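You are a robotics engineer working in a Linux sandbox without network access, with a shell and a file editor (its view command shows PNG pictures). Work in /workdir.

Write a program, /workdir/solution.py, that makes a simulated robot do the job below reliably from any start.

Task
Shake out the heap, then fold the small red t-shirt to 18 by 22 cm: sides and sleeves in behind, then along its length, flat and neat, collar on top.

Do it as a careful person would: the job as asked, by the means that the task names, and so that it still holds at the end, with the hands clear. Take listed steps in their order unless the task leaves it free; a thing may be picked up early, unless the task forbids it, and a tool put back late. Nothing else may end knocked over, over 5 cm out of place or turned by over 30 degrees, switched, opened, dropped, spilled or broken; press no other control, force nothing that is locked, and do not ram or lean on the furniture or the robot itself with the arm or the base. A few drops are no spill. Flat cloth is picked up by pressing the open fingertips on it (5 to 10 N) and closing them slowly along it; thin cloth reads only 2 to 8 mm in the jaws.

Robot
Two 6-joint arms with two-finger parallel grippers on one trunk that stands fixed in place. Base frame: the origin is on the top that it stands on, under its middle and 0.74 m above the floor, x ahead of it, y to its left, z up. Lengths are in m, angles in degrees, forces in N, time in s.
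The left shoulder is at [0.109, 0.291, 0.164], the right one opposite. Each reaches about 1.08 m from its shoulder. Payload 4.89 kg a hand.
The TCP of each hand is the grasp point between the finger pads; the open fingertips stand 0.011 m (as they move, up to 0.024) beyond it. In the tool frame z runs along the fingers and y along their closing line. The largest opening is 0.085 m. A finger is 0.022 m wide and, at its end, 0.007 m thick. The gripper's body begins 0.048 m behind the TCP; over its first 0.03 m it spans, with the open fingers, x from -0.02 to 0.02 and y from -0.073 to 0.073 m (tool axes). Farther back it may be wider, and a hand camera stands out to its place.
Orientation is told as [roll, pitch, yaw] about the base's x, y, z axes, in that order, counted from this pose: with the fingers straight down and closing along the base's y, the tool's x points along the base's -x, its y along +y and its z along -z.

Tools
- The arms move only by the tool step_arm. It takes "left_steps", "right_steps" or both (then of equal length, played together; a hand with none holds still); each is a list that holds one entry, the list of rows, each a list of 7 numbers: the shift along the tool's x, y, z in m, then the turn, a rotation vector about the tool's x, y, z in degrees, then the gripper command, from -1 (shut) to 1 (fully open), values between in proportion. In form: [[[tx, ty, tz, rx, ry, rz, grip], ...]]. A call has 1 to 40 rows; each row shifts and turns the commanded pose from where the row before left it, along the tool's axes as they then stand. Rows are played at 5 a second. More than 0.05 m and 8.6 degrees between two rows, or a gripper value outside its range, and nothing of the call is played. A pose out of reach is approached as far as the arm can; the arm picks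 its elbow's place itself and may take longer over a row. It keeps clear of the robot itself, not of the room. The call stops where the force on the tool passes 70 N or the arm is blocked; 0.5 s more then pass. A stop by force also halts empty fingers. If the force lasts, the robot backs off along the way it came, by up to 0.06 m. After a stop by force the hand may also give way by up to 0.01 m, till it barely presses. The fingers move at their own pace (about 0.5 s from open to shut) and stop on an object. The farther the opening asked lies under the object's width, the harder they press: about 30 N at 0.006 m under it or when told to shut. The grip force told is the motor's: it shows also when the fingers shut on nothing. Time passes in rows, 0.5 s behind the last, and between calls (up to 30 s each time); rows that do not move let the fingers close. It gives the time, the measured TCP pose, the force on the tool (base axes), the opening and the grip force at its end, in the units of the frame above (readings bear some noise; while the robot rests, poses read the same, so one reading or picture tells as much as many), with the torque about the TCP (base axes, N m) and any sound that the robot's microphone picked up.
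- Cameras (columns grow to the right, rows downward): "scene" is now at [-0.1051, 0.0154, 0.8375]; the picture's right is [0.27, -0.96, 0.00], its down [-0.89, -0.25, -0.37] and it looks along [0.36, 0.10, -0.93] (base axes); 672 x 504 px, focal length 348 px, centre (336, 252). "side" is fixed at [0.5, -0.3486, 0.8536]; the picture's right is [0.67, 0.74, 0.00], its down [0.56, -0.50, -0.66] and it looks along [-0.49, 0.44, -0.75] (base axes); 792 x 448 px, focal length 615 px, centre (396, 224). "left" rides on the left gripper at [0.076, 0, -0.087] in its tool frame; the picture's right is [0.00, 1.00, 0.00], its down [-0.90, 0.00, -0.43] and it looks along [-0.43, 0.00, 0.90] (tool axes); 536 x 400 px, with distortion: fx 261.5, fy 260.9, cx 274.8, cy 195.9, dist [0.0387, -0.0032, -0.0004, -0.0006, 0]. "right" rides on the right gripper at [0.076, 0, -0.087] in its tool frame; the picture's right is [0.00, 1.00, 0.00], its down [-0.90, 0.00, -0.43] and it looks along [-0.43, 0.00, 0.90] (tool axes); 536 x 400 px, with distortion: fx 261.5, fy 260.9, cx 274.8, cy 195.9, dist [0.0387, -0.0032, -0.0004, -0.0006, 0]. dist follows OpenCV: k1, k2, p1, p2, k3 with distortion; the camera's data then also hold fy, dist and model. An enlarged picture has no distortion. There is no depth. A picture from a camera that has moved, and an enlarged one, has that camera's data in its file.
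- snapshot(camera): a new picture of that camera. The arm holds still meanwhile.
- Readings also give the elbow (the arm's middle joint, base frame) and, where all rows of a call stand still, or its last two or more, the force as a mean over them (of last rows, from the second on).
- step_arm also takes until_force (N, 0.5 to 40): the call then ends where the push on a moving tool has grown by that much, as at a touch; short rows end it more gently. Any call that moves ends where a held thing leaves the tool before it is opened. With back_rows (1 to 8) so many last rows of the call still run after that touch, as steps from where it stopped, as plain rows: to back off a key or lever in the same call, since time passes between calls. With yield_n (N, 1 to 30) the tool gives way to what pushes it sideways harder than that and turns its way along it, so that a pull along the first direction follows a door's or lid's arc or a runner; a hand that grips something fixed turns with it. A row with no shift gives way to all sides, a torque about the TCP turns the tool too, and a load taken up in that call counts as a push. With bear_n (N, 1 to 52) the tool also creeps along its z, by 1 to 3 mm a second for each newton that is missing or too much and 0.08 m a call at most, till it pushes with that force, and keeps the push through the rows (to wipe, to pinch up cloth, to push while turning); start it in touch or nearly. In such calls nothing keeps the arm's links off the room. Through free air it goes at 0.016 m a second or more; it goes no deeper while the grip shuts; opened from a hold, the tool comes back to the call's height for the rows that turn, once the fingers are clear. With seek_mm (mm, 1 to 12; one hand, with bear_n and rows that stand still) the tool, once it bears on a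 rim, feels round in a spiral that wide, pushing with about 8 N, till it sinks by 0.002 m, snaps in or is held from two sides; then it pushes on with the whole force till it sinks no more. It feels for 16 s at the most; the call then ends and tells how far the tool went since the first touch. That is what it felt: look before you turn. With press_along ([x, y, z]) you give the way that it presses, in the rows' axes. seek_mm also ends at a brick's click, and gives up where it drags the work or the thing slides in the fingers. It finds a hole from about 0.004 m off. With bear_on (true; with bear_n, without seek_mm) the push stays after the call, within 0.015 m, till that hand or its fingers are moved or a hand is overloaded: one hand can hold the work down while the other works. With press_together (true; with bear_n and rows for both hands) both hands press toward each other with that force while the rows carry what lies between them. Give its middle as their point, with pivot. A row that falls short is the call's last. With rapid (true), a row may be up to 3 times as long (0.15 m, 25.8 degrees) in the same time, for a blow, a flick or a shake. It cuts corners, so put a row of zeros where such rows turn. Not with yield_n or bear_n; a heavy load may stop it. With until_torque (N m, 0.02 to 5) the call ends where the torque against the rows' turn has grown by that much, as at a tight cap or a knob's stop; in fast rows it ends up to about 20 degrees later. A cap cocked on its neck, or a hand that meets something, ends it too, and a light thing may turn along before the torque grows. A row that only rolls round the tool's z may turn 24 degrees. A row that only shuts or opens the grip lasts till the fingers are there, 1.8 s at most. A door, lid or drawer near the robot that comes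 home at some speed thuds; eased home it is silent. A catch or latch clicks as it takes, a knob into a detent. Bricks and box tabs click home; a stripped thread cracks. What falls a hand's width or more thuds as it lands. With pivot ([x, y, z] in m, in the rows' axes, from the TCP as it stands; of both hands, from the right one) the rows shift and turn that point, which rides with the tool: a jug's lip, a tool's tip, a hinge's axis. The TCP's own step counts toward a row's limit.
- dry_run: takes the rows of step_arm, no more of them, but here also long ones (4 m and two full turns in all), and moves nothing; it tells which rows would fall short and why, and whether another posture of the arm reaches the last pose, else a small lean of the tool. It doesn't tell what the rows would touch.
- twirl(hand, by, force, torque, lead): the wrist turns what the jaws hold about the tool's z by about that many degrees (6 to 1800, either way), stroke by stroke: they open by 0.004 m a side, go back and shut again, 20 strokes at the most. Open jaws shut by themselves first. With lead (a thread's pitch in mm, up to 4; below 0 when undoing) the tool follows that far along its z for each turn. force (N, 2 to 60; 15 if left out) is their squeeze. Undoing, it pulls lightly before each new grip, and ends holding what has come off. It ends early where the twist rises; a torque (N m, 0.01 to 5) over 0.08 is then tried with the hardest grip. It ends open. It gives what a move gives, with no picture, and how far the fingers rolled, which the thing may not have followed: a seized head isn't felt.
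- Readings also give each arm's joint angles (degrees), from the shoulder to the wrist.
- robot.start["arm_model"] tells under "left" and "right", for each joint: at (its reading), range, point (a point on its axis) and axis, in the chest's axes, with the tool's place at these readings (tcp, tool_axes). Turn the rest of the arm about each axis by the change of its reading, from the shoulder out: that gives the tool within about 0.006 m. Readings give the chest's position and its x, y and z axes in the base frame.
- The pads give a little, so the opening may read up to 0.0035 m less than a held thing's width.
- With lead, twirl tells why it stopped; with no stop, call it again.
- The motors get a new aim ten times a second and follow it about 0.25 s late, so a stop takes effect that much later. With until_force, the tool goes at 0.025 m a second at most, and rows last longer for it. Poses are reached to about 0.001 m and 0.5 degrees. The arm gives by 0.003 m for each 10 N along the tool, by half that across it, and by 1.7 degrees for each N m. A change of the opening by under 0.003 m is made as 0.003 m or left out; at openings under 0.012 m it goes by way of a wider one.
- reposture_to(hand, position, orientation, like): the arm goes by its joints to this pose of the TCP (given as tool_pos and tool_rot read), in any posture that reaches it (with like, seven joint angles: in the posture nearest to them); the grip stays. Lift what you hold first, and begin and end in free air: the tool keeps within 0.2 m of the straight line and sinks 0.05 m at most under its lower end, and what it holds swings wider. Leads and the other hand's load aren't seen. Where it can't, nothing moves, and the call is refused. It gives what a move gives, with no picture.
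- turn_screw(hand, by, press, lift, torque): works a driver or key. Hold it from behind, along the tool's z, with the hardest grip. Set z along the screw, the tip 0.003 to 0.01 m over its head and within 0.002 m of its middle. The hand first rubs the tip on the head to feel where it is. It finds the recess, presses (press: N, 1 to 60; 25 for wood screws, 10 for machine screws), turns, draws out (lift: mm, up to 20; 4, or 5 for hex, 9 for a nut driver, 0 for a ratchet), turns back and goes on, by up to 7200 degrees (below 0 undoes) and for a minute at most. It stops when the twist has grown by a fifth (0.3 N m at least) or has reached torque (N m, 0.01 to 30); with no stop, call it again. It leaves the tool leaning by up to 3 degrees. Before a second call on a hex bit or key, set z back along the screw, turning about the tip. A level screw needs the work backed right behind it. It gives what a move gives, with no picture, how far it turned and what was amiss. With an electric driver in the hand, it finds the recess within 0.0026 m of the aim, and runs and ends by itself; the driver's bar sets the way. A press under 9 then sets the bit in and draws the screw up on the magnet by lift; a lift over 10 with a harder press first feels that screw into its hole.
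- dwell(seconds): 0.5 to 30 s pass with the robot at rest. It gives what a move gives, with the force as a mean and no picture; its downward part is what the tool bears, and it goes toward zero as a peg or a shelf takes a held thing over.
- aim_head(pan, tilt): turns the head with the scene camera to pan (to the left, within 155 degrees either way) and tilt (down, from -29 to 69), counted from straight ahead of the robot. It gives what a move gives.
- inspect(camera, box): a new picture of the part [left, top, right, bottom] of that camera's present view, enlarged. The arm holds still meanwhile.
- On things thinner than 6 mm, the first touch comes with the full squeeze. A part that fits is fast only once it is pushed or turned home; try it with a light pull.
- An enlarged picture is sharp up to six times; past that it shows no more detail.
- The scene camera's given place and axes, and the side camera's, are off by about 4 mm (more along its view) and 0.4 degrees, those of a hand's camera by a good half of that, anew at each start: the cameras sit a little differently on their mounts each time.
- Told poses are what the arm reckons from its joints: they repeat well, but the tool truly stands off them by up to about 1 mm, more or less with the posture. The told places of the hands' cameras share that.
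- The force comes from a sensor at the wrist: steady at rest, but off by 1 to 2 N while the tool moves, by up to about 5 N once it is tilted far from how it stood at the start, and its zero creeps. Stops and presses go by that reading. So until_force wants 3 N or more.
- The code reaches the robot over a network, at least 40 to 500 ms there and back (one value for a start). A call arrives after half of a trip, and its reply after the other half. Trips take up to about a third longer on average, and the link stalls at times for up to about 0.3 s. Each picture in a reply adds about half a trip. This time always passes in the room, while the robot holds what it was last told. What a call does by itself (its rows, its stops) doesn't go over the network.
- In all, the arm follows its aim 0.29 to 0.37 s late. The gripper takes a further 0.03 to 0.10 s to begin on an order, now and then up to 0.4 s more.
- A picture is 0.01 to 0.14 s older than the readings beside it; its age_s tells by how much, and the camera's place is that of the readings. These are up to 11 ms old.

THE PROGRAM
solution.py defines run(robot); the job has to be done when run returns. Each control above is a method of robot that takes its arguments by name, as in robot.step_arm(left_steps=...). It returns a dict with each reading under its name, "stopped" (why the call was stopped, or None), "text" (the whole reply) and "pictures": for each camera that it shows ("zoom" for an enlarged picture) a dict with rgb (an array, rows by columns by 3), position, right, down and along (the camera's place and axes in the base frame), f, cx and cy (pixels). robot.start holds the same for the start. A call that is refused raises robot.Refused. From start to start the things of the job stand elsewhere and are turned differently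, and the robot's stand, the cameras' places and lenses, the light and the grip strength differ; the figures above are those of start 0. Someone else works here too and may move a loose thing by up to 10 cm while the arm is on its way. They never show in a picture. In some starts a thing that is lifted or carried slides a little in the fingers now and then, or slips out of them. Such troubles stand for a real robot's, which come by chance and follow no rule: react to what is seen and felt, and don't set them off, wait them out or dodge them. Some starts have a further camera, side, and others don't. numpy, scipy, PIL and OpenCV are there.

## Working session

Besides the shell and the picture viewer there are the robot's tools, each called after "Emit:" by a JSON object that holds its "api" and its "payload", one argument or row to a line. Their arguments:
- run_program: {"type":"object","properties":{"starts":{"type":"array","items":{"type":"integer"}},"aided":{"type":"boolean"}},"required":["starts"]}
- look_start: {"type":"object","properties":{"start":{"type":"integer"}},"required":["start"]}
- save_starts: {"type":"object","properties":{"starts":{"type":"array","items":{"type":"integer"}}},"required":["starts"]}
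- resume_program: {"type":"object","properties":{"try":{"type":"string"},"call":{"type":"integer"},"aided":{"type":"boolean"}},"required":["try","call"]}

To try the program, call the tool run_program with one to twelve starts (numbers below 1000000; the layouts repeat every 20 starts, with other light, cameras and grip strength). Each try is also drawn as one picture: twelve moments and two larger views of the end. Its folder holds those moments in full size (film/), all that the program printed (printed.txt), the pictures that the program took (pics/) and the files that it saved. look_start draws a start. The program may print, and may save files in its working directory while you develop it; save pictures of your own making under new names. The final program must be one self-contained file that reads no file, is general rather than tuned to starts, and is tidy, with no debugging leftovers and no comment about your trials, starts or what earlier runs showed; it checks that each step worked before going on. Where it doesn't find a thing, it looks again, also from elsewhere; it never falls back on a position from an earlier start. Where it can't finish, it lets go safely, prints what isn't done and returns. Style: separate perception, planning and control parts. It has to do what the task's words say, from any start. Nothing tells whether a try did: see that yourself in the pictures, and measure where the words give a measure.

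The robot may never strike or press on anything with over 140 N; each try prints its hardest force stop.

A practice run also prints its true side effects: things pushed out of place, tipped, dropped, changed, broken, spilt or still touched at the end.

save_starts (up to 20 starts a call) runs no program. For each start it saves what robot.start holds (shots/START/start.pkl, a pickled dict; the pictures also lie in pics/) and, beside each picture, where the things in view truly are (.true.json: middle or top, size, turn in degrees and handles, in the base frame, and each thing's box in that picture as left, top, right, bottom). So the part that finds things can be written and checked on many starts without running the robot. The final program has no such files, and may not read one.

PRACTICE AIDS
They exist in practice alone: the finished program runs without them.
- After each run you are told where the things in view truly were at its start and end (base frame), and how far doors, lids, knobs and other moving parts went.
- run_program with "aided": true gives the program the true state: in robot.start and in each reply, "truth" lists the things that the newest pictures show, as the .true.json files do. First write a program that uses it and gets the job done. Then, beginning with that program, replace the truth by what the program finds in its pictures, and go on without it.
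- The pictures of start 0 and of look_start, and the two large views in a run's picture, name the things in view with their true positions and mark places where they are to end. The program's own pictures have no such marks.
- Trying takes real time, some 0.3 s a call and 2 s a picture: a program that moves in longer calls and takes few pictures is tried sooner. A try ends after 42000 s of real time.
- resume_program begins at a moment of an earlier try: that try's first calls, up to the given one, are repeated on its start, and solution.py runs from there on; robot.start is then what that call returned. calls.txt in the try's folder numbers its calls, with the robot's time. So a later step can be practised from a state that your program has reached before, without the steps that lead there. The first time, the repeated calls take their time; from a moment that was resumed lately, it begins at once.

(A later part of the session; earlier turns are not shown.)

View /workdir/dev/v.jpg

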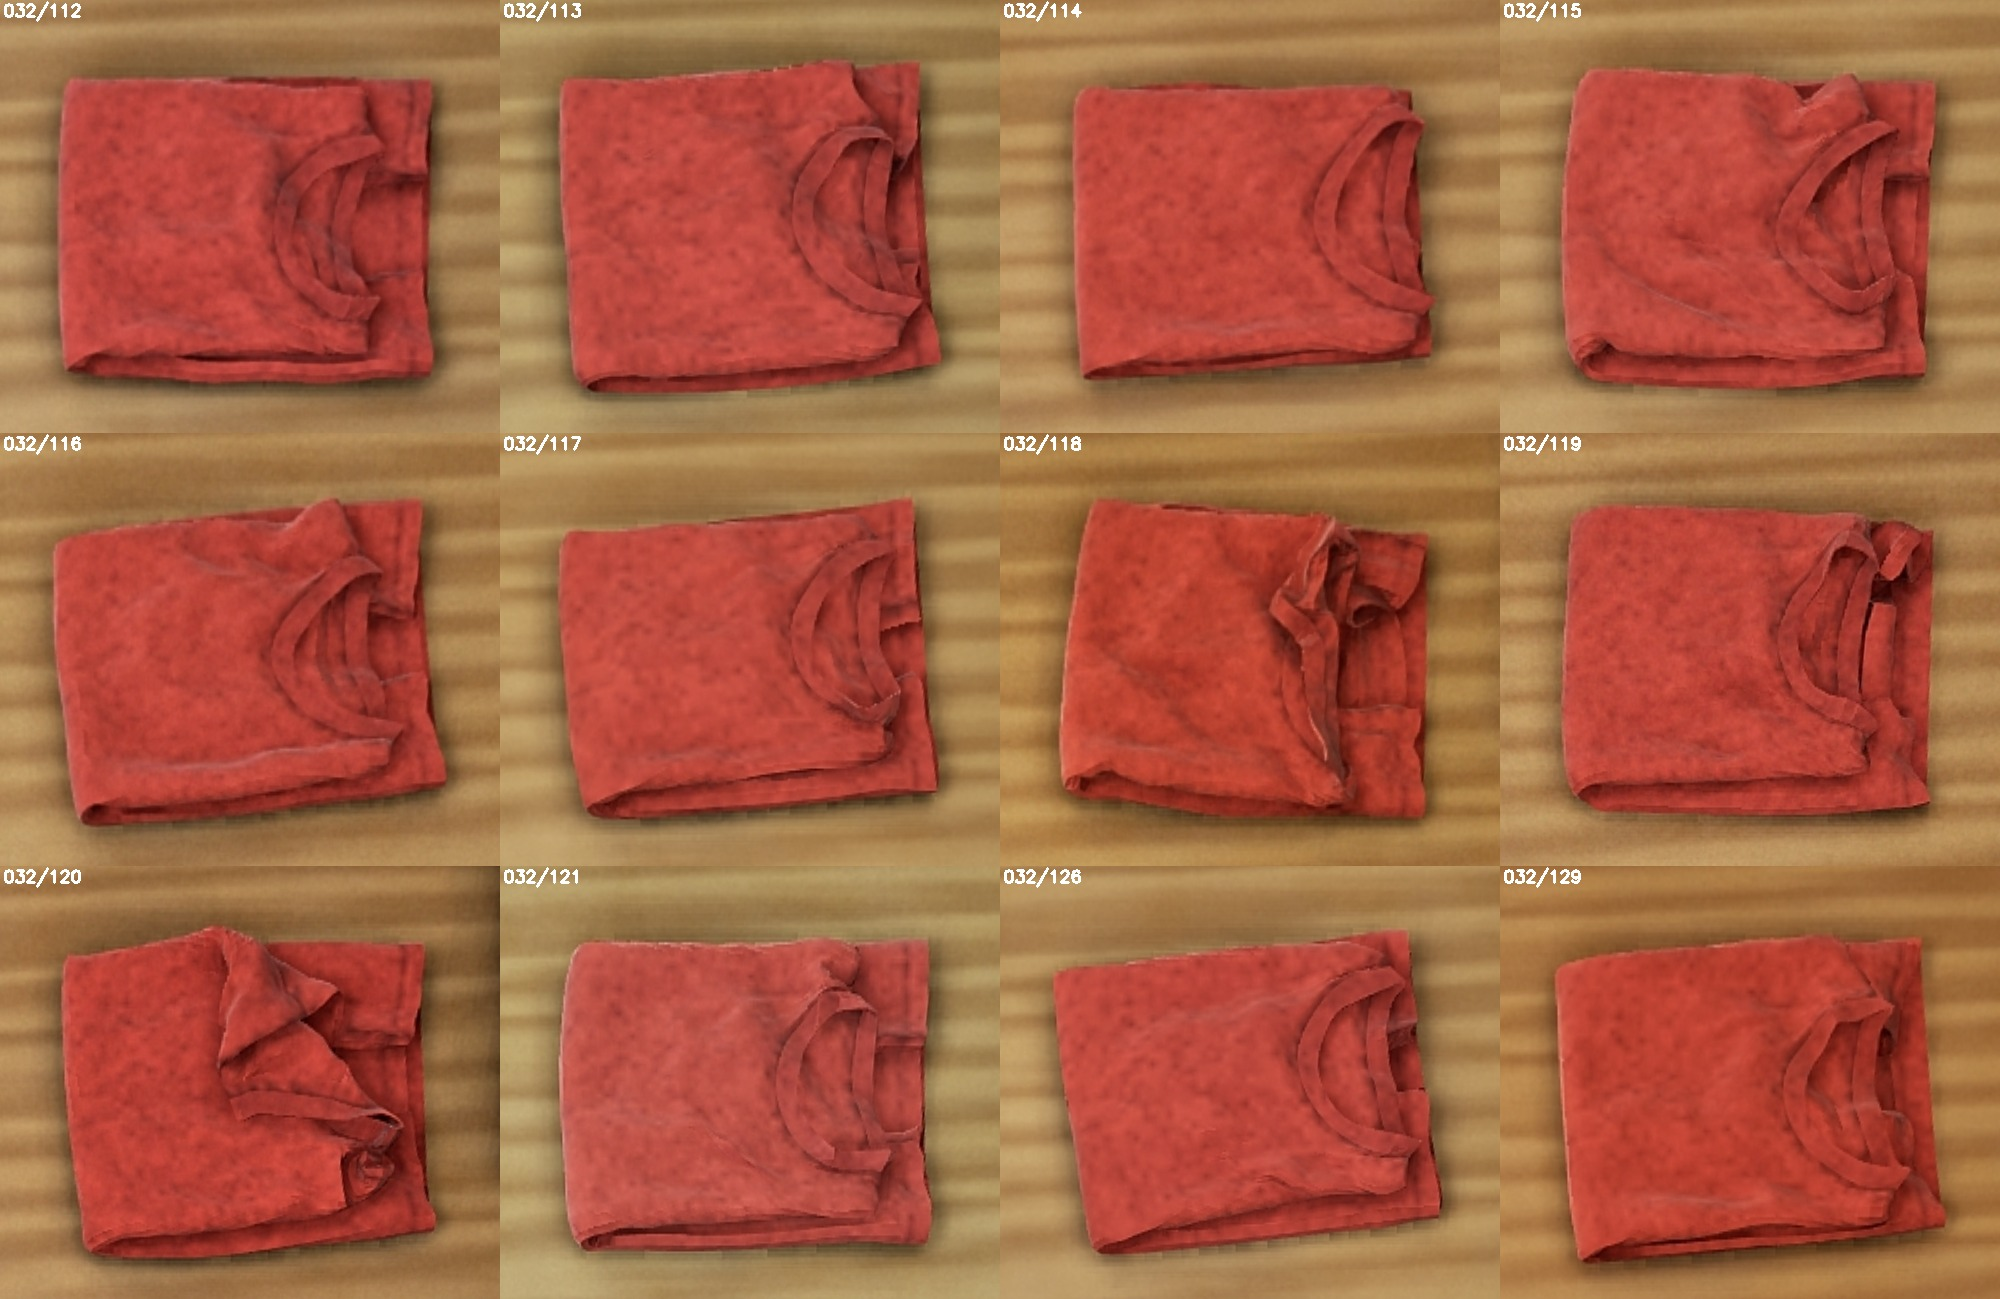

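```bash
cd /workdir && cat src/p0.py src/p1.py
```

```text
"""Shake out a heaped red t-shirt and fold it to 18 by 22 cm with two arms.

Perception turns pictures into top views of the table and reads the shirt's
outline in them. Planning chooses grips and hand paths that keep clear of the
robot and the room. Control plays them and checks the readings. The job puts
the steps in order and looks at the result of each before it goes on.

A hand's state is (x, y, z, roll, pitch, yaw) in m and rad: the point between
its shut fingertips and its orientation. Both hands make an array (2, 6), left
first, and a path is an array (rows, 2, 6).
"""
import contextlib
import functools
import itertools
import math
from collections import namedtuple

import cv2
import numpy as np
from scipy.ndimage import gaussian_filter1d, map_coordinates
from scipy.spatial import cKDTree
from scipy.spatial.transform import Rotation

FOLDED_WIDTH, FOLDED_LENGTH = 0.18, 0.22
HANDS = ("left", "right")
UP = np.array([0.0, 0.0, 1.0])


class Setback(Exception):
    """A step did not work as planned."""


class Slip(Setback):
    """The cloth has left a hand."""


def unit(vector):
    return vector / np.maximum(np.linalg.norm(vector, axis=-1, keepdims=True), 1e-9)


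def across(direction):
    """The level direction a quarter turn to the left of the given one."""
    return np.array([-direction[1], direction[0]])


def heading(direction):
    return math.atan2(direction[1], direction[0])


def wrap(angle):
    return (angle + math.pi) % (2 * math.pi) - math.pi


# --------------------------------------------------------------------------
# Perception
# --------------------------------------------------------------------------

def project(picture, points):
    """Pixel columns and rows of base-frame points; far outside if not ahead of the camera."""
    ray = np.asarray(points, float) - picture["position"]
    depth = ray @ picture["along"]
    ahead = depth > 0.02
    depth = np.where(ahead, depth, 1.0)
    x, y = ray @ picture["right"] / depth, ray @ picture["down"] / depth
    if "dist" in picture:
        k1, k2, p1, p2, k3 = picture["dist"]
        r2 = np.minimum(x * x + y * y, 2.5)
        scale = 1 + r2 * (k1 + r2 * (k2 + r2 * k3))
        x, y = (x * scale + 2 * p1 * x * y + p2 * (r2 + 2 * x * x),
                y * scale + 2 * p2 * x * y + p1 * (r2 + 2 * y * y))
    pixels = np.stack([picture["cx"] + picture["f"] * x,
                       picture["cy"] + picture.get("fy", picture["f"]) * y], -1)
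    return np.where(ahead[..., None], pixels, -1e4)


def is_red(rgb):
    r, g, b = np.moveaxis(cv2.GaussianBlur(rgb, (0, 0), 0.8).astype(np.float32), -1, 0)
    return (r > 35) & (g < 0.56 * r) & (g - b < 0.27 * (r - b))


def disc(radius):
    return cv2.getStructuringElement(cv2.MORPH_ELLIPSE, (2 * radius + 1, 2 * radius + 1))


def largest_part(mask):
    count, labels, stats, _ = cv2.connectedComponentsWithStats(mask.astype(np.uint8))
    if count < 2:
        return np.zeros(mask.shape, bool)
    return labels == 1 + np.argmax(stats[1:, cv2.CC_STAT_AREA])


class Grid:
    """Square cells on a plane, by default the table top; rows run along its first axis."""

    def __init__(self, low, high, cell, origin=(0, 0, 0.004), axes=((1, 0, 0), (0, 1, 0))):
        self.low, self.cell = np.array(low, float), cell
        first, second = (np.arange(a, b, cell) for a, b in zip(low, high))
        self.places = np.stack(np.meshgrid(first, second, indexing="ij"), -1)
        self.points = np.asarray(origin, float) + self.places @ np.asarray(axes, float)

    def draw(self, picture, image=None):
        """The picture (or an image of the same size) as it falls on the plane."""
        pixels = project(picture, self.points).astype(np.float32) - 0.5
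        image = picture["rgb"] if image is None else image
        return cv2.remap(np.ascontiguousarray(image), pixels, None, cv2.INTER_LINEAR)

    def seen(self, picture, hidden=None):
        free = np.ones(picture["rgb"].shape[:2], bool) if hidden is None else ~hidden
        return self.draw(picture, free.astype(np.uint8) * 255) > 250

    def sample(self, image, places):
        index = np.moveaxis((np.asarray(places) - self.low) / self.cell, -1, 0)
        return map_coordinates(image, index, order=1, mode="nearest")


def robot_shadow(picture, capsules):
    """Mask of the picture's pixels that the robot itself covers."""
    mask = np.zeros(picture["rgb"].shape[:2], np.uint8)
    for start, end, radius in capsules:
        centres = np.linspace(start, end, 24)
        depths = (centres - picture["position"]) @ picture["along"]
        for pixel, depth in zip(project(picture, centres), depths):
            if depth > 0.1:
                size = picture["f"] * (1.25 * radius + 0.008) / depth
                cv2.circle(mask, (int(pixel[0]), int(pixel[1])), int(size), 1, -1)
    return mask.astype(bool)


class Room:
    """The table's far and right edges, where walls are taken to stand, and the things on it."""

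    THING_HEIGHT = 0.10

    def __init__(self, picture, capsules):
        self.grid = grid = Grid((-0.3, -0.8), (1.0, 0.8), 0.004, origin=(0, 0, 0))
        rgb = grid.draw(picture)
        seen = grid.seen(picture, robot_shadow(picture, capsules))
        x, y = np.moveaxis(grid.places, -1, 0)
        red = is_red(rgb)
        colour = cv2.GaussianBlur(rgb.astype(np.float32), (0, 0), 1.0)
        light = colour.sum(-1) + 1
        warmth = (colour[..., 0] - colour[..., 2]) / light
        bare = seen & ~red & (np.abs(x - 0.3) < 0.2) & (np.abs(y) < 0.25)
        wood = seen & (warmth > 0.68 * np.median(warmth[bare])) & (light > 100)
        wood = largest_part(cv2.morphologyEx(wood.astype(np.uint8), cv2.MORPH_OPEN, disc(2)))
        if wood.sum() * grid.cell ** 2 < 0.15:
            raise Setback("the table is not in view")
        ahead, beside = wood & (np.abs(y - 0.1) < 0.3), wood & (x < 0.05)
        self.far = np.percentile(np.where(ahead, x, -1).max(0)[ahead.any(0)], 75)
        self.right = min(np.percentile(np.where(beside, y, 1).min(1)[beside.any(1)], 15), -0.51)
        near_cloth = cv2.dilate(largest_part(red).astype(np.uint8), disc(8)).astype(bool)
        dark = (light < 0.66 * np.median(light[bare])) & seen & ~near_cloth
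        dark &= (x > 0.22) & (x < self.far - 0.012) & (y > self.right + 0.012) & (y < 0.42)
        dark = cv2.morphologyEx(dark.astype(np.uint8), cv2.MORPH_OPEN, disc(2))
        _, labels, stats, _ = cv2.connectedComponentsWithStats(cv2.morphologyEx(dark, cv2.MORPH_CLOSE, disc(7)))
        large = (labels > 0) & (stats[labels, cv2.CC_STAT_AREA] * grid.cell ** 2 > 0.001)
        # A thing's lit parts look like the table, so all that lies behind a dark part counts as taken.
        self.things = np.maximum.accumulate(large, axis=0).astype(np.uint8)
        self.distance = grid.cell * (cv2.distanceTransform(1 - self.things, cv2.DIST_L2, 5).clip(0, 200)
                                     - cv2.distanceTransform(self.things, cv2.DIST_L2, 5))

    def thing_gap(self, points):
        """Distance from base-frame points to the nearest thing on the table."""
        aside = self.grid.sample(self.distance, points[..., :2])
        return np.maximum(aside, points[..., 2] - self.THING_HEIGHT)


class Frame:
    """Places on the table told as (along, to the left) from an origin."""

    def __init__(self, origin, along):
        self.origin, self.along, self.left = origin, along, across(along)

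    def place(self, along, left):
        return self.origin + along * self.along + left * self.left

    def measure(self, places):
        return (places - self.origin) @ self.along, (places - self.origin) @ self.left


def evenly_spaced(line, step):
    walked = np.r_[0, np.cumsum(np.linalg.norm(np.diff(line, axis=0), axis=1))]
    return np.stack([np.interp(np.arange(0, walked[-1], step), walked, column) for column in line.T], -1)


Corner = namedtuple("Corner", "place outward")


class Outline:
    """The cloth's outline on a plane: a ring of evenly spaced points, the cloth on its left."""

    STEP = 0.002

    def __init__(self, grid, mask):
        mask = cv2.morphologyEx(mask.astype(np.uint8), cv2.MORPH_CLOSE, disc(2))
        mask = largest_part(cv2.morphologyEx(mask, cv2.MORPH_OPEN, disc(1)))
        if mask.sum() * grid.cell ** 2 < 0.004:
            raise Setback("the shirt is not in view")
        contours, _ = cv2.findContours(mask.astype(np.uint8), cv2.RETR_EXTERNAL, cv2.CHAIN_APPROX_NONE)
        self.grid = grid
        self.mask = cv2.drawContours(np.zeros(mask.shape, np.uint8), contours, 0, 1, -1).astype(bool)
        self.inside = grid.places[self.mask]
        self.area = len(self.inside) * grid.cell ** 2
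        self.centre = self.inside.mean(0)
        ring = gaussian_filter1d(grid.low + grid.cell * contours[0][:, 0, ::-1], 1.5, axis=0, mode="wrap")
        if np.sum(ring[:, 0] * np.roll(ring[:, 1], -1) - ring[:, 1] * np.roll(ring[:, 0], -1)) < 0:
            ring = ring[::-1]
        self.ring = evenly_spaced(np.vstack([ring, ring[:1]]), self.STEP)

    def corners(self, reach=0.022, least_turn=math.radians(40)):
        """The places where the outline turns outward sharply, and at least its four sharpest bends."""
        span = int(reach / self.STEP)
        before = unit(self.ring - np.roll(self.ring, span, 0))
        after = unit(np.roll(self.ring, -span, 0) - self.ring)
        turn = np.arctan2(before[:, 0] * after[:, 1] - before[:, 1] * after[:, 0], (before * after).sum(1))
        peak = np.max([np.roll(turn, k) for k in range(-span, span + 1)], 0)
        least_turn = min(least_turn, np.sort(turn[turn == peak])[-4:][0])
        return [Corner(self.ring[i], unit(before[i] - after[i]))
                for i in np.flatnonzero((turn == peak) & (turn >= least_turn))]

    def edge(self, frame, way, at):
        """How far the cloth reaches from a frame's origin in one way, on the line through a place."""
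        on_line = np.abs((self.ring - at) @ across(way)) < 0.006
        if not on_line.any():
            raise Setback("the shirt's edge is not where it should be")
        reach = (self.ring[on_line] - frame.origin) @ way
        return reach[reach > reach.max() - 0.012].mean()

    def match(self, shape, along):
        """The frame, turned about this way, in which a shape best follows the ring, and the misfit left."""
        model = evenly_spaced(np.array(shape), self.STEP) @ [1, 1j]
        ring, tree = self.ring @ [1, 1j], cKDTree(self.ring)
        pieces = ring[(np.arange(0, len(ring), 2)[:, None] + np.arange(len(model))) % len(ring)]
        for narrowed in (40, 40, 10, 10) + (1,) * 12:
            turns = np.exp(1j * np.angle(pieces @ (model - model.mean()).conj()))
            origins = pieces.mean(1) - turns * model.mean()
            placed = origins[:, None] + turns[:, None] * model
            misfits = np.sqrt(np.mean(np.abs(placed - pieces) ** 2, 1))
            misfits += np.abs(turns - complex(*along)) > 0.8
            best = np.argsort(misfits)[:narrowed]
            pieces = ring[tree.query(np.stack([placed[best].real, placed[best].imag], -1))[1]]
        origin, turn = origins[best[0]], turns[best[0]]
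        return Frame(np.array([origin.real, origin.imag]), np.array([turn.real, turn.imag])), misfits[best[0]]


def red_outline(picture, grid):
    return Outline(grid, grid.draw(picture, is_red(picture["rgb"]).astype(np.uint8) * 255) > 127)


def shirt_on_table(picture, room):
    outline = red_outline(picture, Grid((-0.1, room.right), (room.far + 0.02, 0.55), 0.0015))
    pixels = project(picture, np.column_stack([outline.ring, np.zeros(len(outline.ring))]))
    if (pixels < 4).any() or (pixels > np.array(picture["rgb"].shape[1::-1]) - 4).any():
        raise Setback("the shirt is only partly in view")
    return outline


def hanging_length(picture, state):
    """How far the cloth hangs down between the hands."""
    height = state[:, 2].mean()
    grid = Grid((-0.35, 0.0), (0.35, height + 0.02), 0.0015, origin=np.r_[state[:, :2].mean(0), 0],
                axes=(np.r_[unit(state[0, :2] - state[1, :2]), 0], UP))
    return height - red_outline(picture, grid).ring[:, 1].min()


def dark_lines(picture, frame, low, high):
    """A millimetre grid on a part of a frame, and how much darker than around it the cloth is there."""
    grid = Grid(low, high, 0.001, origin=np.r_[frame.origin, 0.004], axes=(np.r_[frame.along, 0], np.r_[frame.left, 0]))
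    light = np.log(grid.draw(picture)[..., 0].astype(np.float32) + 1)
    return grid, cv2.GaussianBlur(light, (0, 0), 4) - cv2.GaussianBlur(light, (0, 0), 1)


def front_seam(picture, neck):
    """How clearly the deep, dark seam of the front's collar shows below a neck."""
    grid, dark = dark_lines(picture, neck, (-0.11, -0.09), (0.0, 0.09))
    across_neck = np.linspace(-0.8, 0.8, 50)
    arcs = [np.column_stack([-0.008 - depth * (1 - across_neck ** 2) ** 0.75 + skew * across_neck,
                             middle + half * across_neck])
            for depth, half, middle, skew in itertools.product(
                np.arange(0.044, 0.072, 0.002), (0.057, 0.06, 0.063, 0.066),
                np.arange(-0.009, 0.01, 0.003), (-0.004, 0, 0.004))]
    return grid.sample(dark.clip(-0.05, 0.05), np.array(arcs)).mean(1).max()


def sleeve_end(outline, body, side):
    """The outer end of the sleeve on one side (1: left, -1: right) of a body frame."""
    along, left = body.measure(outline.ring)
    tip = outline.ring[np.argmax(np.where(along > 0.2, side * left + 0.3 * along, -1))]
    around = outline.inside[np.linalg.norm(outline.inside - tip, axis=1) < 0.035]
    return Corner(tip, unit(tip - around.mean(0)))


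class Shirt:
    """What an outline and its picture tell of an unfolded shirt; body runs from the hem's middle to the neck."""

    HEM_SHAPE = [(0.18, 0.154), (0, 0.154), (0, -0.154), (0.18, -0.154)]

    def __init__(self, outline, picture, likely_along):
        fits = [outline.match(self.HEM_SHAPE, way)
                for way in (likely_along, across(likely_along), -across(likely_along), -likely_along)]
        self.hem, misfit = fits[0] if fits[0][1] < 0.012 else min(fits, key=lambda fit: fit[1])
        self.hem_is_spread = misfit < 0.012
        along, left = self.hem.measure(outline.ring)
        ends = [outline.ring[np.argmax(np.where(np.abs(side * left - 0.06) < 0.04, along, -1))] for side in (1, -1)]
        neck = Frame(np.mean(ends, 0), across(unit(ends[1] - ends[0])))
        self.body = Frame(self.hem.origin, unit(neck.origin - self.hem.origin))
        length = np.linalg.norm(neck.origin - self.hem.origin)
        self.is_open = (self.hem_is_spread and length > 0.37 and neck.along @ self.body.along > 0.95
                        and 0.08 < np.linalg.norm(ends[1] - ends[0]) < 0.14)
        self.is_face_down = self.is_open and front_seam(picture, neck) < 0.025
        self.sleeve_reach = min(side * self.body.measure(sleeve_end(outline, self.body, side).place)[1]
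                                for side in (1, -1))
        self.is_smooth = self.is_open and length > 0.405 and self.sleeve_reach > 0.175


def packet_size(outline, body):
    """Width and length of the folded shirt, and the share of that rectangle which it fills."""
    _, sides, angle = cv2.minAreaRect(outline.ring.astype(np.float32))
    lengthwise = abs(math.cos(math.radians(angle) - heading(body.along))) > math.sqrt(0.5)
    width, length = sides[::-1] if lengthwise else sides
    return width, length, outline.area / (width * length)


def creased_share(picture, outline, body):
    """The share of the folded shirt's chest, between the collar and the fold, that lies in deep creases."""
    _, dark = dark_lines(picture, Frame(outline.centre, body.along), (-0.01, -0.065), (0.08, 0.065))
    return (dark > 0.1).mean()


def cloth_shift(outline, pictures, places):
    """How far the cloth around some places lies from an outline in close pictures, and how well it fits there."""
    half, search, cell = 0.045, 0.03, 0.001
    score, weight = 0.0, 1.0
    for picture, place in zip(pictures, places):
        close = Grid(place - half, place + half - cell / 2, cell)
        wide = Grid(place - half - search, place + half + search - cell / 2, cell)
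        seen = close.seen(picture, picture["rgb"].max(-1) < 45)
        red = close.draw(picture, is_red(picture["rgb"]).astype(np.uint8) * 255) > 127
        expected = outline.grid.sample(outline.mask.astype(np.float32), wide.places)
        score = score + cv2.matchTemplate(2 * expected - 1, ((2 * red - 1) * seen).astype(np.float32), cv2.TM_CCORR)
        weight += seen.sum()
    shifts = search - cell * np.stack(np.indices(score.shape), -1)
    score = score / weight - 20 * (shifts ** 2).sum(-1)
    best = np.unravel_index(score.argmax(), score.shape)
    return shifts[best], score[best]
```

```bash
cd /workdir && cat src/p2b.py
```

```text
# --------------------------------------------------------------------------
# Planning: where to grip
# --------------------------------------------------------------------------

# closing: the heading of the jaws' line; goal: where the hand is to bring this place, if that is planned.
Grip = namedtuple("Grip", "place closing goal", defaults=[None])
Fold = namedtuple("Fold", "grips line inward opening sweep")

LIFT_OPENING = 0.04
SIDE_OPENING, SIDE_SWEEP = 0.034, 0.028
LENGTH_OPENING, LENGTH_SWEEP = 0.04, 0.06
SHOULDER_INSET, SHOULDER_REST = 0.017, 0.02
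# A fold's edge comes to lie this far inside the line that the hands swing over.
SIDE_ROLL, LENGTH_ROLL = 0.0035, 0.017
# Where the tip of a flat sleeve lies: up from the hem, and out from the middle.
SLEEVE_ALONG, SLEEVE_OUT = 0.32, 0.242


def hung_by(places, last_held):
    """How far places lie from the line that the cloth last hung from."""
    if last_held is None:
        return np.zeros(len(places))
    return np.abs((places - last_held[0]) @ across(unit(last_held[1] - last_held[0])))


def corner_grips(outline, last_held, depth):
    """Pairs of grips at corners, best first.

    What hung low is one of the shirt's true ends. So a good pair is far apart, takes in such a corner,
    and leaves out the first of the places last held, which has been in use for longer.
    """
    def promise(pair):
        places = np.array([corner.place for corner in pair])
        stale = last_held is not None and np.linalg.norm(places - last_held[0], axis=1).min() < 0.07
        return np.linalg.norm(places[0] - places[1]) + 1.5 * hung_by(places, last_held).max() - 0.3 * stale

    pairs = sorted(itertools.combinations(outline.corners(), 2), key=promise, reverse=True)
    return [[Grip(corner.place - (0.015 + depth) * corner.outward, heading(across(corner.outward)))
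             for corner in pair] for pair in pairs]


def hem_grips(outline, hem, depth):
    grips = []
    for side in (1, -1):
        left = side * (outline.edge(hem, side * hem.left, hem.place(0.025, 0)) - 0.012 - depth)
        low = -outline.edge(hem, -hem.along, hem.place(0, left - side * 0.006))
        grips.append(Grip(hem.place(low + 0.014 + depth, left), heading(hem.along)))
    return grips


def drawn_in(place, inward, room):
    """A place moved onto the cloth as far as the jaws need to clear the wall and the things."""
    for shift in np.arange(0, 0.03, 0.002):
        jaw = np.r_[place + (shift - 0.04) * inward, 0.08]
        if room.thing_gap(jaw[None])[0] > 0.034 and jaw[0] < room.far - 0.046:
            break
    return place + shift * inward


def sleeve_strokes(outline, body, room, closing):
    """Places on both sleeves' ends, each with a goal toward where it lies when the sleeve is flat."""
    grips = []
    for side in (1, -1):
        sleeve, out = sleeve_end(outline, body, side), side * body.left
        place = sleeve.place - 0.02 * unit(sleeve.outward + out)
        along, left = body.measure(sleeve.place)
        goal = (place + np.clip(SLEEVE_ALONG - along, -0.015, 0.015) * body.along
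                + np.clip(SLEEVE_OUT - side * left, 0, 0.03) * out)
        grips.append(Grip(place, closing, np.r_[drawn_in(goal, -out, room), 0]))
    return grips


def side_reach(outline, body, side):
    """How far the trunk of the shirt reaches out to one side."""
    return np.median([outline.edge(body, side * body.left, body.place(along, 0))
                      for along in np.linspace(0.04, 0.34, 7)])


def make_fold(places, rests, line, inward, opening, sweep):
    """The fold that lays grips at these places down beyond a line, at these heights.

    The pinch gathers some cloth, so the flap is that much shorter than the way to the line.
    """
    goals = [np.r_[place + (2 * (line - place) @ inward - opening / 2) * inward, rest]
             for place, rest in zip(places, rests)]
    grips = [Grip(place, heading(inward), goal) for place, goal in zip(places, goals)]
    return Fold(grips, line, inward, opening, sweep)


def side_fold(side, outline, body, room, depth):
    """Fold one side in by its sleeve's end and its corner of the hem."""
    out = side * body.left
    other = side_reach(outline, body, -side)
    other_is_in = other < 0.12
    half = FOLDED_WIDTH - other if other_is_in else FOLDED_WIDTH / 2
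    sleeve = sleeve_end(outline, body, side)
    edge = outline.edge(body, out, body.place(0.025, 0))
    low = -outline.edge(body, -body.along, body.place(0, side * (edge - 0.025)))
    places = (sleeve.place - (0.014 + depth) * unit(sleeve.outward + out),
              body.place(low + 0.016 + depth, side * (edge - 0.01 - depth)))
    return make_fold([drawn_in(place, -out, room) for place in places], (0.018 if other_is_in else 0.012, 0.011),
                     body.place(0, side * (half + SIDE_ROLL)), -out, SIDE_OPENING, SIDE_SWEEP)


def length_fold(outline, body, room, depth):
    """Fold the shoulders, taken on both sides of the collar, over onto the hem."""
    middle = (side_reach(outline, body, 1) - side_reach(outline, body, -1)) / 2
    places = []
    for side in (1, -1):
        top = outline.edge(body, body.along, body.place(0, middle + side * 0.063))
        places.append(body.place(top - SHOULDER_INSET - depth / 2, middle + side * 0.068))
    low = np.percentile(body.measure(outline.ring)[0], 5)
    line = body.place(low + FOLDED_LENGTH + LENGTH_ROLL, 0)
    return make_fold(places, [SHOULDER_REST] * 2, line, -body.along, LENGTH_OPENING, LENGTH_SWEEP)


# --------------------------------------------------------------------------
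# Planning: moves with the cloth
# --------------------------------------------------------------------------

PARK = np.array([[0.45, 0.41, 0.22], [0.45, -0.30, 0.22]])
HANG = np.array([0.40, 0.05, 0.52])
HOVER = 0.09
SWEEP_ROWS = 5
HEM_SPAN, SHIRT_LENGTH = 0.32, 0.41
LEAN = np.array([0.0, 0.0, 0.0, 0.4, 0.4, 0.06])
ROAM = np.array([0.06, 0.06, 0.03, 0.4, 0.4, 0.3])
LAY_START, LAY_END, LAY_REST, LAY_SWEEP = 0.33, -0.16, 0.007, 0.045
PAT_OPENING, PAT_ALONG, PAT_ACROSS = 0.03, (0.065, 0.0), np.linspace(-0.054, 0.054, 4)
PAT_HEIGHTS = (0.06, 0.06, 0.03, 0.005, 0.005, 0.03, 0.06)


def first_possible(plan, options):
    """The plan for the first of the options that the arms can carry out."""
    for option in options:
        try:
            return plan(option)
        except Setback:
            continue
    raise Setback("the arms cannot reach where they have to")


def raised(state, height):
    return state + np.r_[0, 0, height, 0, 0, 0]


def bar_angle(state):
    """How far the line from the right hand to the left is turned from the base's y."""
    return wrap(heading(state[0, :2] - state[1, :2]) - math.pi / 2)


def hand_span(state):
    return np.linalg.norm(state[0, :2] - state[1, :2])


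def bar_pose(state, middle, angle):
    """Upright hands as far apart as now and turned along with the line between them."""
    half = hand_span(state) / 2 * np.array([-math.sin(angle), math.cos(angle), 0])
    pose = np.zeros((2, 6))
    pose[:, :3] = middle + half, middle - half
    pose[:, 5] = state[:, 5] + angle - bar_angle(state)
    return pose


def bar_path(state, stations, step):
    """A path of both hands through stations (x, y, z, angle), keeping their span."""
    marks = [np.r_[state[:, :3].mean(0), bar_angle(state)]]
    for station in stations:
        change = station - marks[-1]
        rows = max((np.linalg.norm(change[:3]) + abs(change[3]) * hand_span(state) / 2) / step,
                   abs(change[3]) / 0.11, 1)
        marks.extend(np.linspace(marks[-1], station, math.ceil(rows) + 1)[1:])
    path = np.array([bar_pose(state, mark[:3], mark[3]) for mark in marks])
    fading = np.clip(1 - np.arange(len(path)) / 6, 0, 1)[:, None, None]
    return path + fading * (state - path[0])


def held_from_start(path, give):
    give = np.broadcast_to(give, path.shape).copy()
    give[0] = 0
    return give


def travel_path(state, goal, room):
    """A clear path for empty hands, which first rise off the table."""
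    lifted = state.copy()
    lifted[:, 2] = np.maximum(state[:, 2], 0.08)
    first = join([state, lifted], 0.025)
    path = np.concatenate([first, join([lifted, raised(goal, 0.03), goal], 0.04)[1:]])
    give = held_from_start(path, ROAM)
    give[:len(first), :, :3] = 0
    give[-1] = 0
    return relax(path, give, room)


def park_pose(state, room):
    pose = np.column_stack([PARK, np.zeros((2, 2)), state[:, 5].clip(-1.6, 1.6)])
    return relax(pose[None], ROAM, room)[0]


def set_down_path(state, holding, room):
    """Lower hanging cloth onto the middle of the table, and cloth that is held low where it is."""
    goal = park_pose(state, room) if state[:, 2].max() > 0.25 else state.copy()
    goal[holding] = state[holding]
    if state[:, 2].max() > 0.25:
        goal[holding, :2] += HANG[:2] - [0.05, 0] - state[holding, :2].mean(0)
    goal[holding, 2] = np.minimum(state[holding, 2], 0.04)
    path = join([state, goal], 0.03)
    return relax(path, held_from_start(path, ROAM), room)


def plan_pinch(grips, carry, room):
    """Choose hands and turns for two grips. Gives the path from hovering over them to the end of the carrying.

    carry maps the pinching pose and the grips, left hand first, to the path that begins there.
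    """
    options = []
    for pair, flips in itertools.product((grips, grips[::-1]), itertools.product((0, math.pi), repeat=2)):
        pinch = np.array([[*grip.place, 0, 0, 0, wrap(grip.closing - math.pi / 2 + flip)]
                          for grip, flip in zip(pair, flips)])
        if abs(bar_angle(pinch)) > 2.1:
            continue
        wish = np.concatenate([[raised(pinch, HOVER), raised(pinch, HOVER / 2)], carry(pinch, pair)])
        give = np.broadcast_to(LEAN, wish.shape).copy()
        give[2, :, 3:] = 0, 0.15, 0.05
        try:
            path = relax(wish, give, room)
        except Setback:
            continue
        bends = ((path - wish) ** 2).sum((1, 2))
        if np.abs(path[2, :, 4]).max() < 0.55 and np.abs(path - wish)[:, :, 5].max() < 0.25:
            options.append((2 * bends[2] + bends.mean() + 0.01 * np.abs(path[:, :, 5]).mean(), path))
    if not options:
        raise Setback("the hands cannot reach the places to pinch")
    return np.delete(min(options, key=lambda option: option[0])[1], 1, axis=0)


def with_sweep(path, way, length):
    """The path with last rows in which the opened fingers go on and wipe out the pleat that they held."""
    shifts = np.linspace(0, length, SWEEP_ROWS + 1)[1:, None, None] * np.r_[way, 0, 0, 0, 0]
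    return np.concatenate([path, path[-1] + shifts])


def lift_path(pinch):
    start = np.r_[pinch[:, :2].mean(0), 0.05, bar_angle(pinch)]
    return bar_path(pinch, [start, np.r_[HANG, 0]], 0.04)


def stretch_path(state, span):
    half = (span - hand_span(state)) / 2 * np.r_[unit(state[0, :3] - state[1, :3]), 0, 0, 0]
    return join([state, state + [half, -half]], 0.005)


def shake_path(state):
    """Quick strokes up and down, with the cloth just short of taut."""
    eased = stretch_path(state, hand_span(state) - 0.008)[-1]
    return np.array([raised(eased, 0.05 * way) for way in (0, 1, 1, -1, -1, 1, 1, -1, -1, 0)])


def lay_wish(state, start, end, angle, length, sweep):
    """Let the cloth's lowest edge touch the table at the start, then draw it out to the hands' end."""
    way = unit(end - start)
    first, last = np.r_[start - 0.01 * way, length + 0.04, angle], np.r_[end - 0.03 * way, 0.03, angle]
    return with_sweep(bar_path(state, [first, last, np.r_[end, LAY_REST, angle]], 0.035), way, sweep)


def lengthwise_lays(state, angles, length, room):
    """Ways to lay hanging cloth from left to right, the longest run first."""
    x = min(room.far - 0.315, 0.36)
    start = LAY_START + min(length - SHIRT_LENGTH, 0)
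    return [lay_wish(state, np.array([x, start - cut]), np.array([x, LAY_END]), angle, length, LAY_SWEEP)
            for cut in (0, 0.03, 0.06) for angle in angles]


def crosswise_lays(state, length, room):
    """Ways to lay hanging cloth away from the robot, the longest run first."""
    end = np.array([min(room.far - 0.14, 0.53), 0.04])
    length = np.clip(length, 0.27, 0.33)
    return [lay_wish(state, end - [length + 0.03 - cut, 0], end, 0, length - cut, 0) for cut in (0, 0.04, 0.08)]


def lay_path(wish, room):
    give = held_from_start(wish, LEAN)
    give[1:, :, :2] = 0.004
    return relax(wish, give, room)


def hem_lay_angle(pinch, hem, turn_over):
    """The turn of the hands' line with which a shirt taken by its hem is laid on the other face, or the same."""
    ahead = -across(unit(pinch[0, :2] - pinch[1, :2]))
    return math.copysign(math.pi / 2, hem.along @ ahead) * (-1 if turn_over else 1)


def hem_carry(pinch, hem, turn_over, room):
    """The lift by the hem, with a sketch of the laying that is to follow."""
    lift = lift_path(pinch)
    taut = stretch_path(lift[-1], HEM_SPAN)[-1]
    lay = lengthwise_lays(taut, [hem_lay_angle(pinch, hem, turn_over)], SHIRT_LENGTH, room)[0]
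    return np.concatenate([lift, lay[2::2]])


def stroke_path(pinch, grips):
    end = pinch.copy()
    end[:, :3] = [grip.goal for grip in grips]
    return join([pinch, pinch, end], 0.008)


def fold_path(pinch, grips, fold):
    """Arches that carry both grips over a fold's line: slack as they rise, round as they come down."""
    goals = np.array([grip.goal for grip in grips])
    gathered = fold.opening / 2
    flap = (goals[:, :2] - fold.line) @ fold.inward
    path = []
    for share in np.linspace(0, 1, math.ceil(max(math.pi * flap.max() / 0.028, 10)) + 1):
        pose, begun = pinch.copy(), min(1, 4 * share)
        ahead = max(2 * share, 1 - math.cos(math.pi * share))
        pose[:, :2] += (gathered * begun + flap * ahead)[:, None] * fold.inward
        pose[:, 2] = 0.85 * flap * math.sin(math.pi * share) + goals[:, 2] * begun
        path.append(pose)
    return with_sweep(np.array(path), fold.inward, fold.sweep)


def shortened(path, fold):
    """A fold's path after a second pinch, which has gathered as much cloth again."""
    share = np.minimum(np.arange(len(path)) / (len(path) - SWEEP_ROWS - 1), 1)
    return path - share[:, None, None] * np.r_[fold.opening / 2 * fold.inward, 0, 0, 0, 0]


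def unhook_path(state, fold, room):
    """Rise and go back a little, so that cloth which has curled round a finger slackens and drops off."""
    back = state - np.r_[fold.sweep / 2 * fold.inward, 0, 0, 0, 0]
    path = join([state, raised(state, 0.01), raised(back, 0.035), raised(back, 0.1)], 0.02)
    return relax(path, held_from_start(path, ROAM), room)


def plan_fold(fold, room):
    return plan_pinch(fold.grips, lambda pinch, grips: fold_path(pinch, grips, fold), room)


def pat_path(state, packet, room):
    """The left hand's fingertips press the packet down place by place, from its fold toward the collar."""
    yaw = (heading(packet.along) % math.pi) - math.pi / 2
    path = np.array([[[*packet.place(along, left), height, 0, 0, yaw], state[1]]
                     for along, way in zip(PAT_ALONG, itertools.cycle((1, -1)))
                     for left in way * PAT_ACROSS for height in PAT_HEIGHTS])
    return relax(path, LEAN, room)
```

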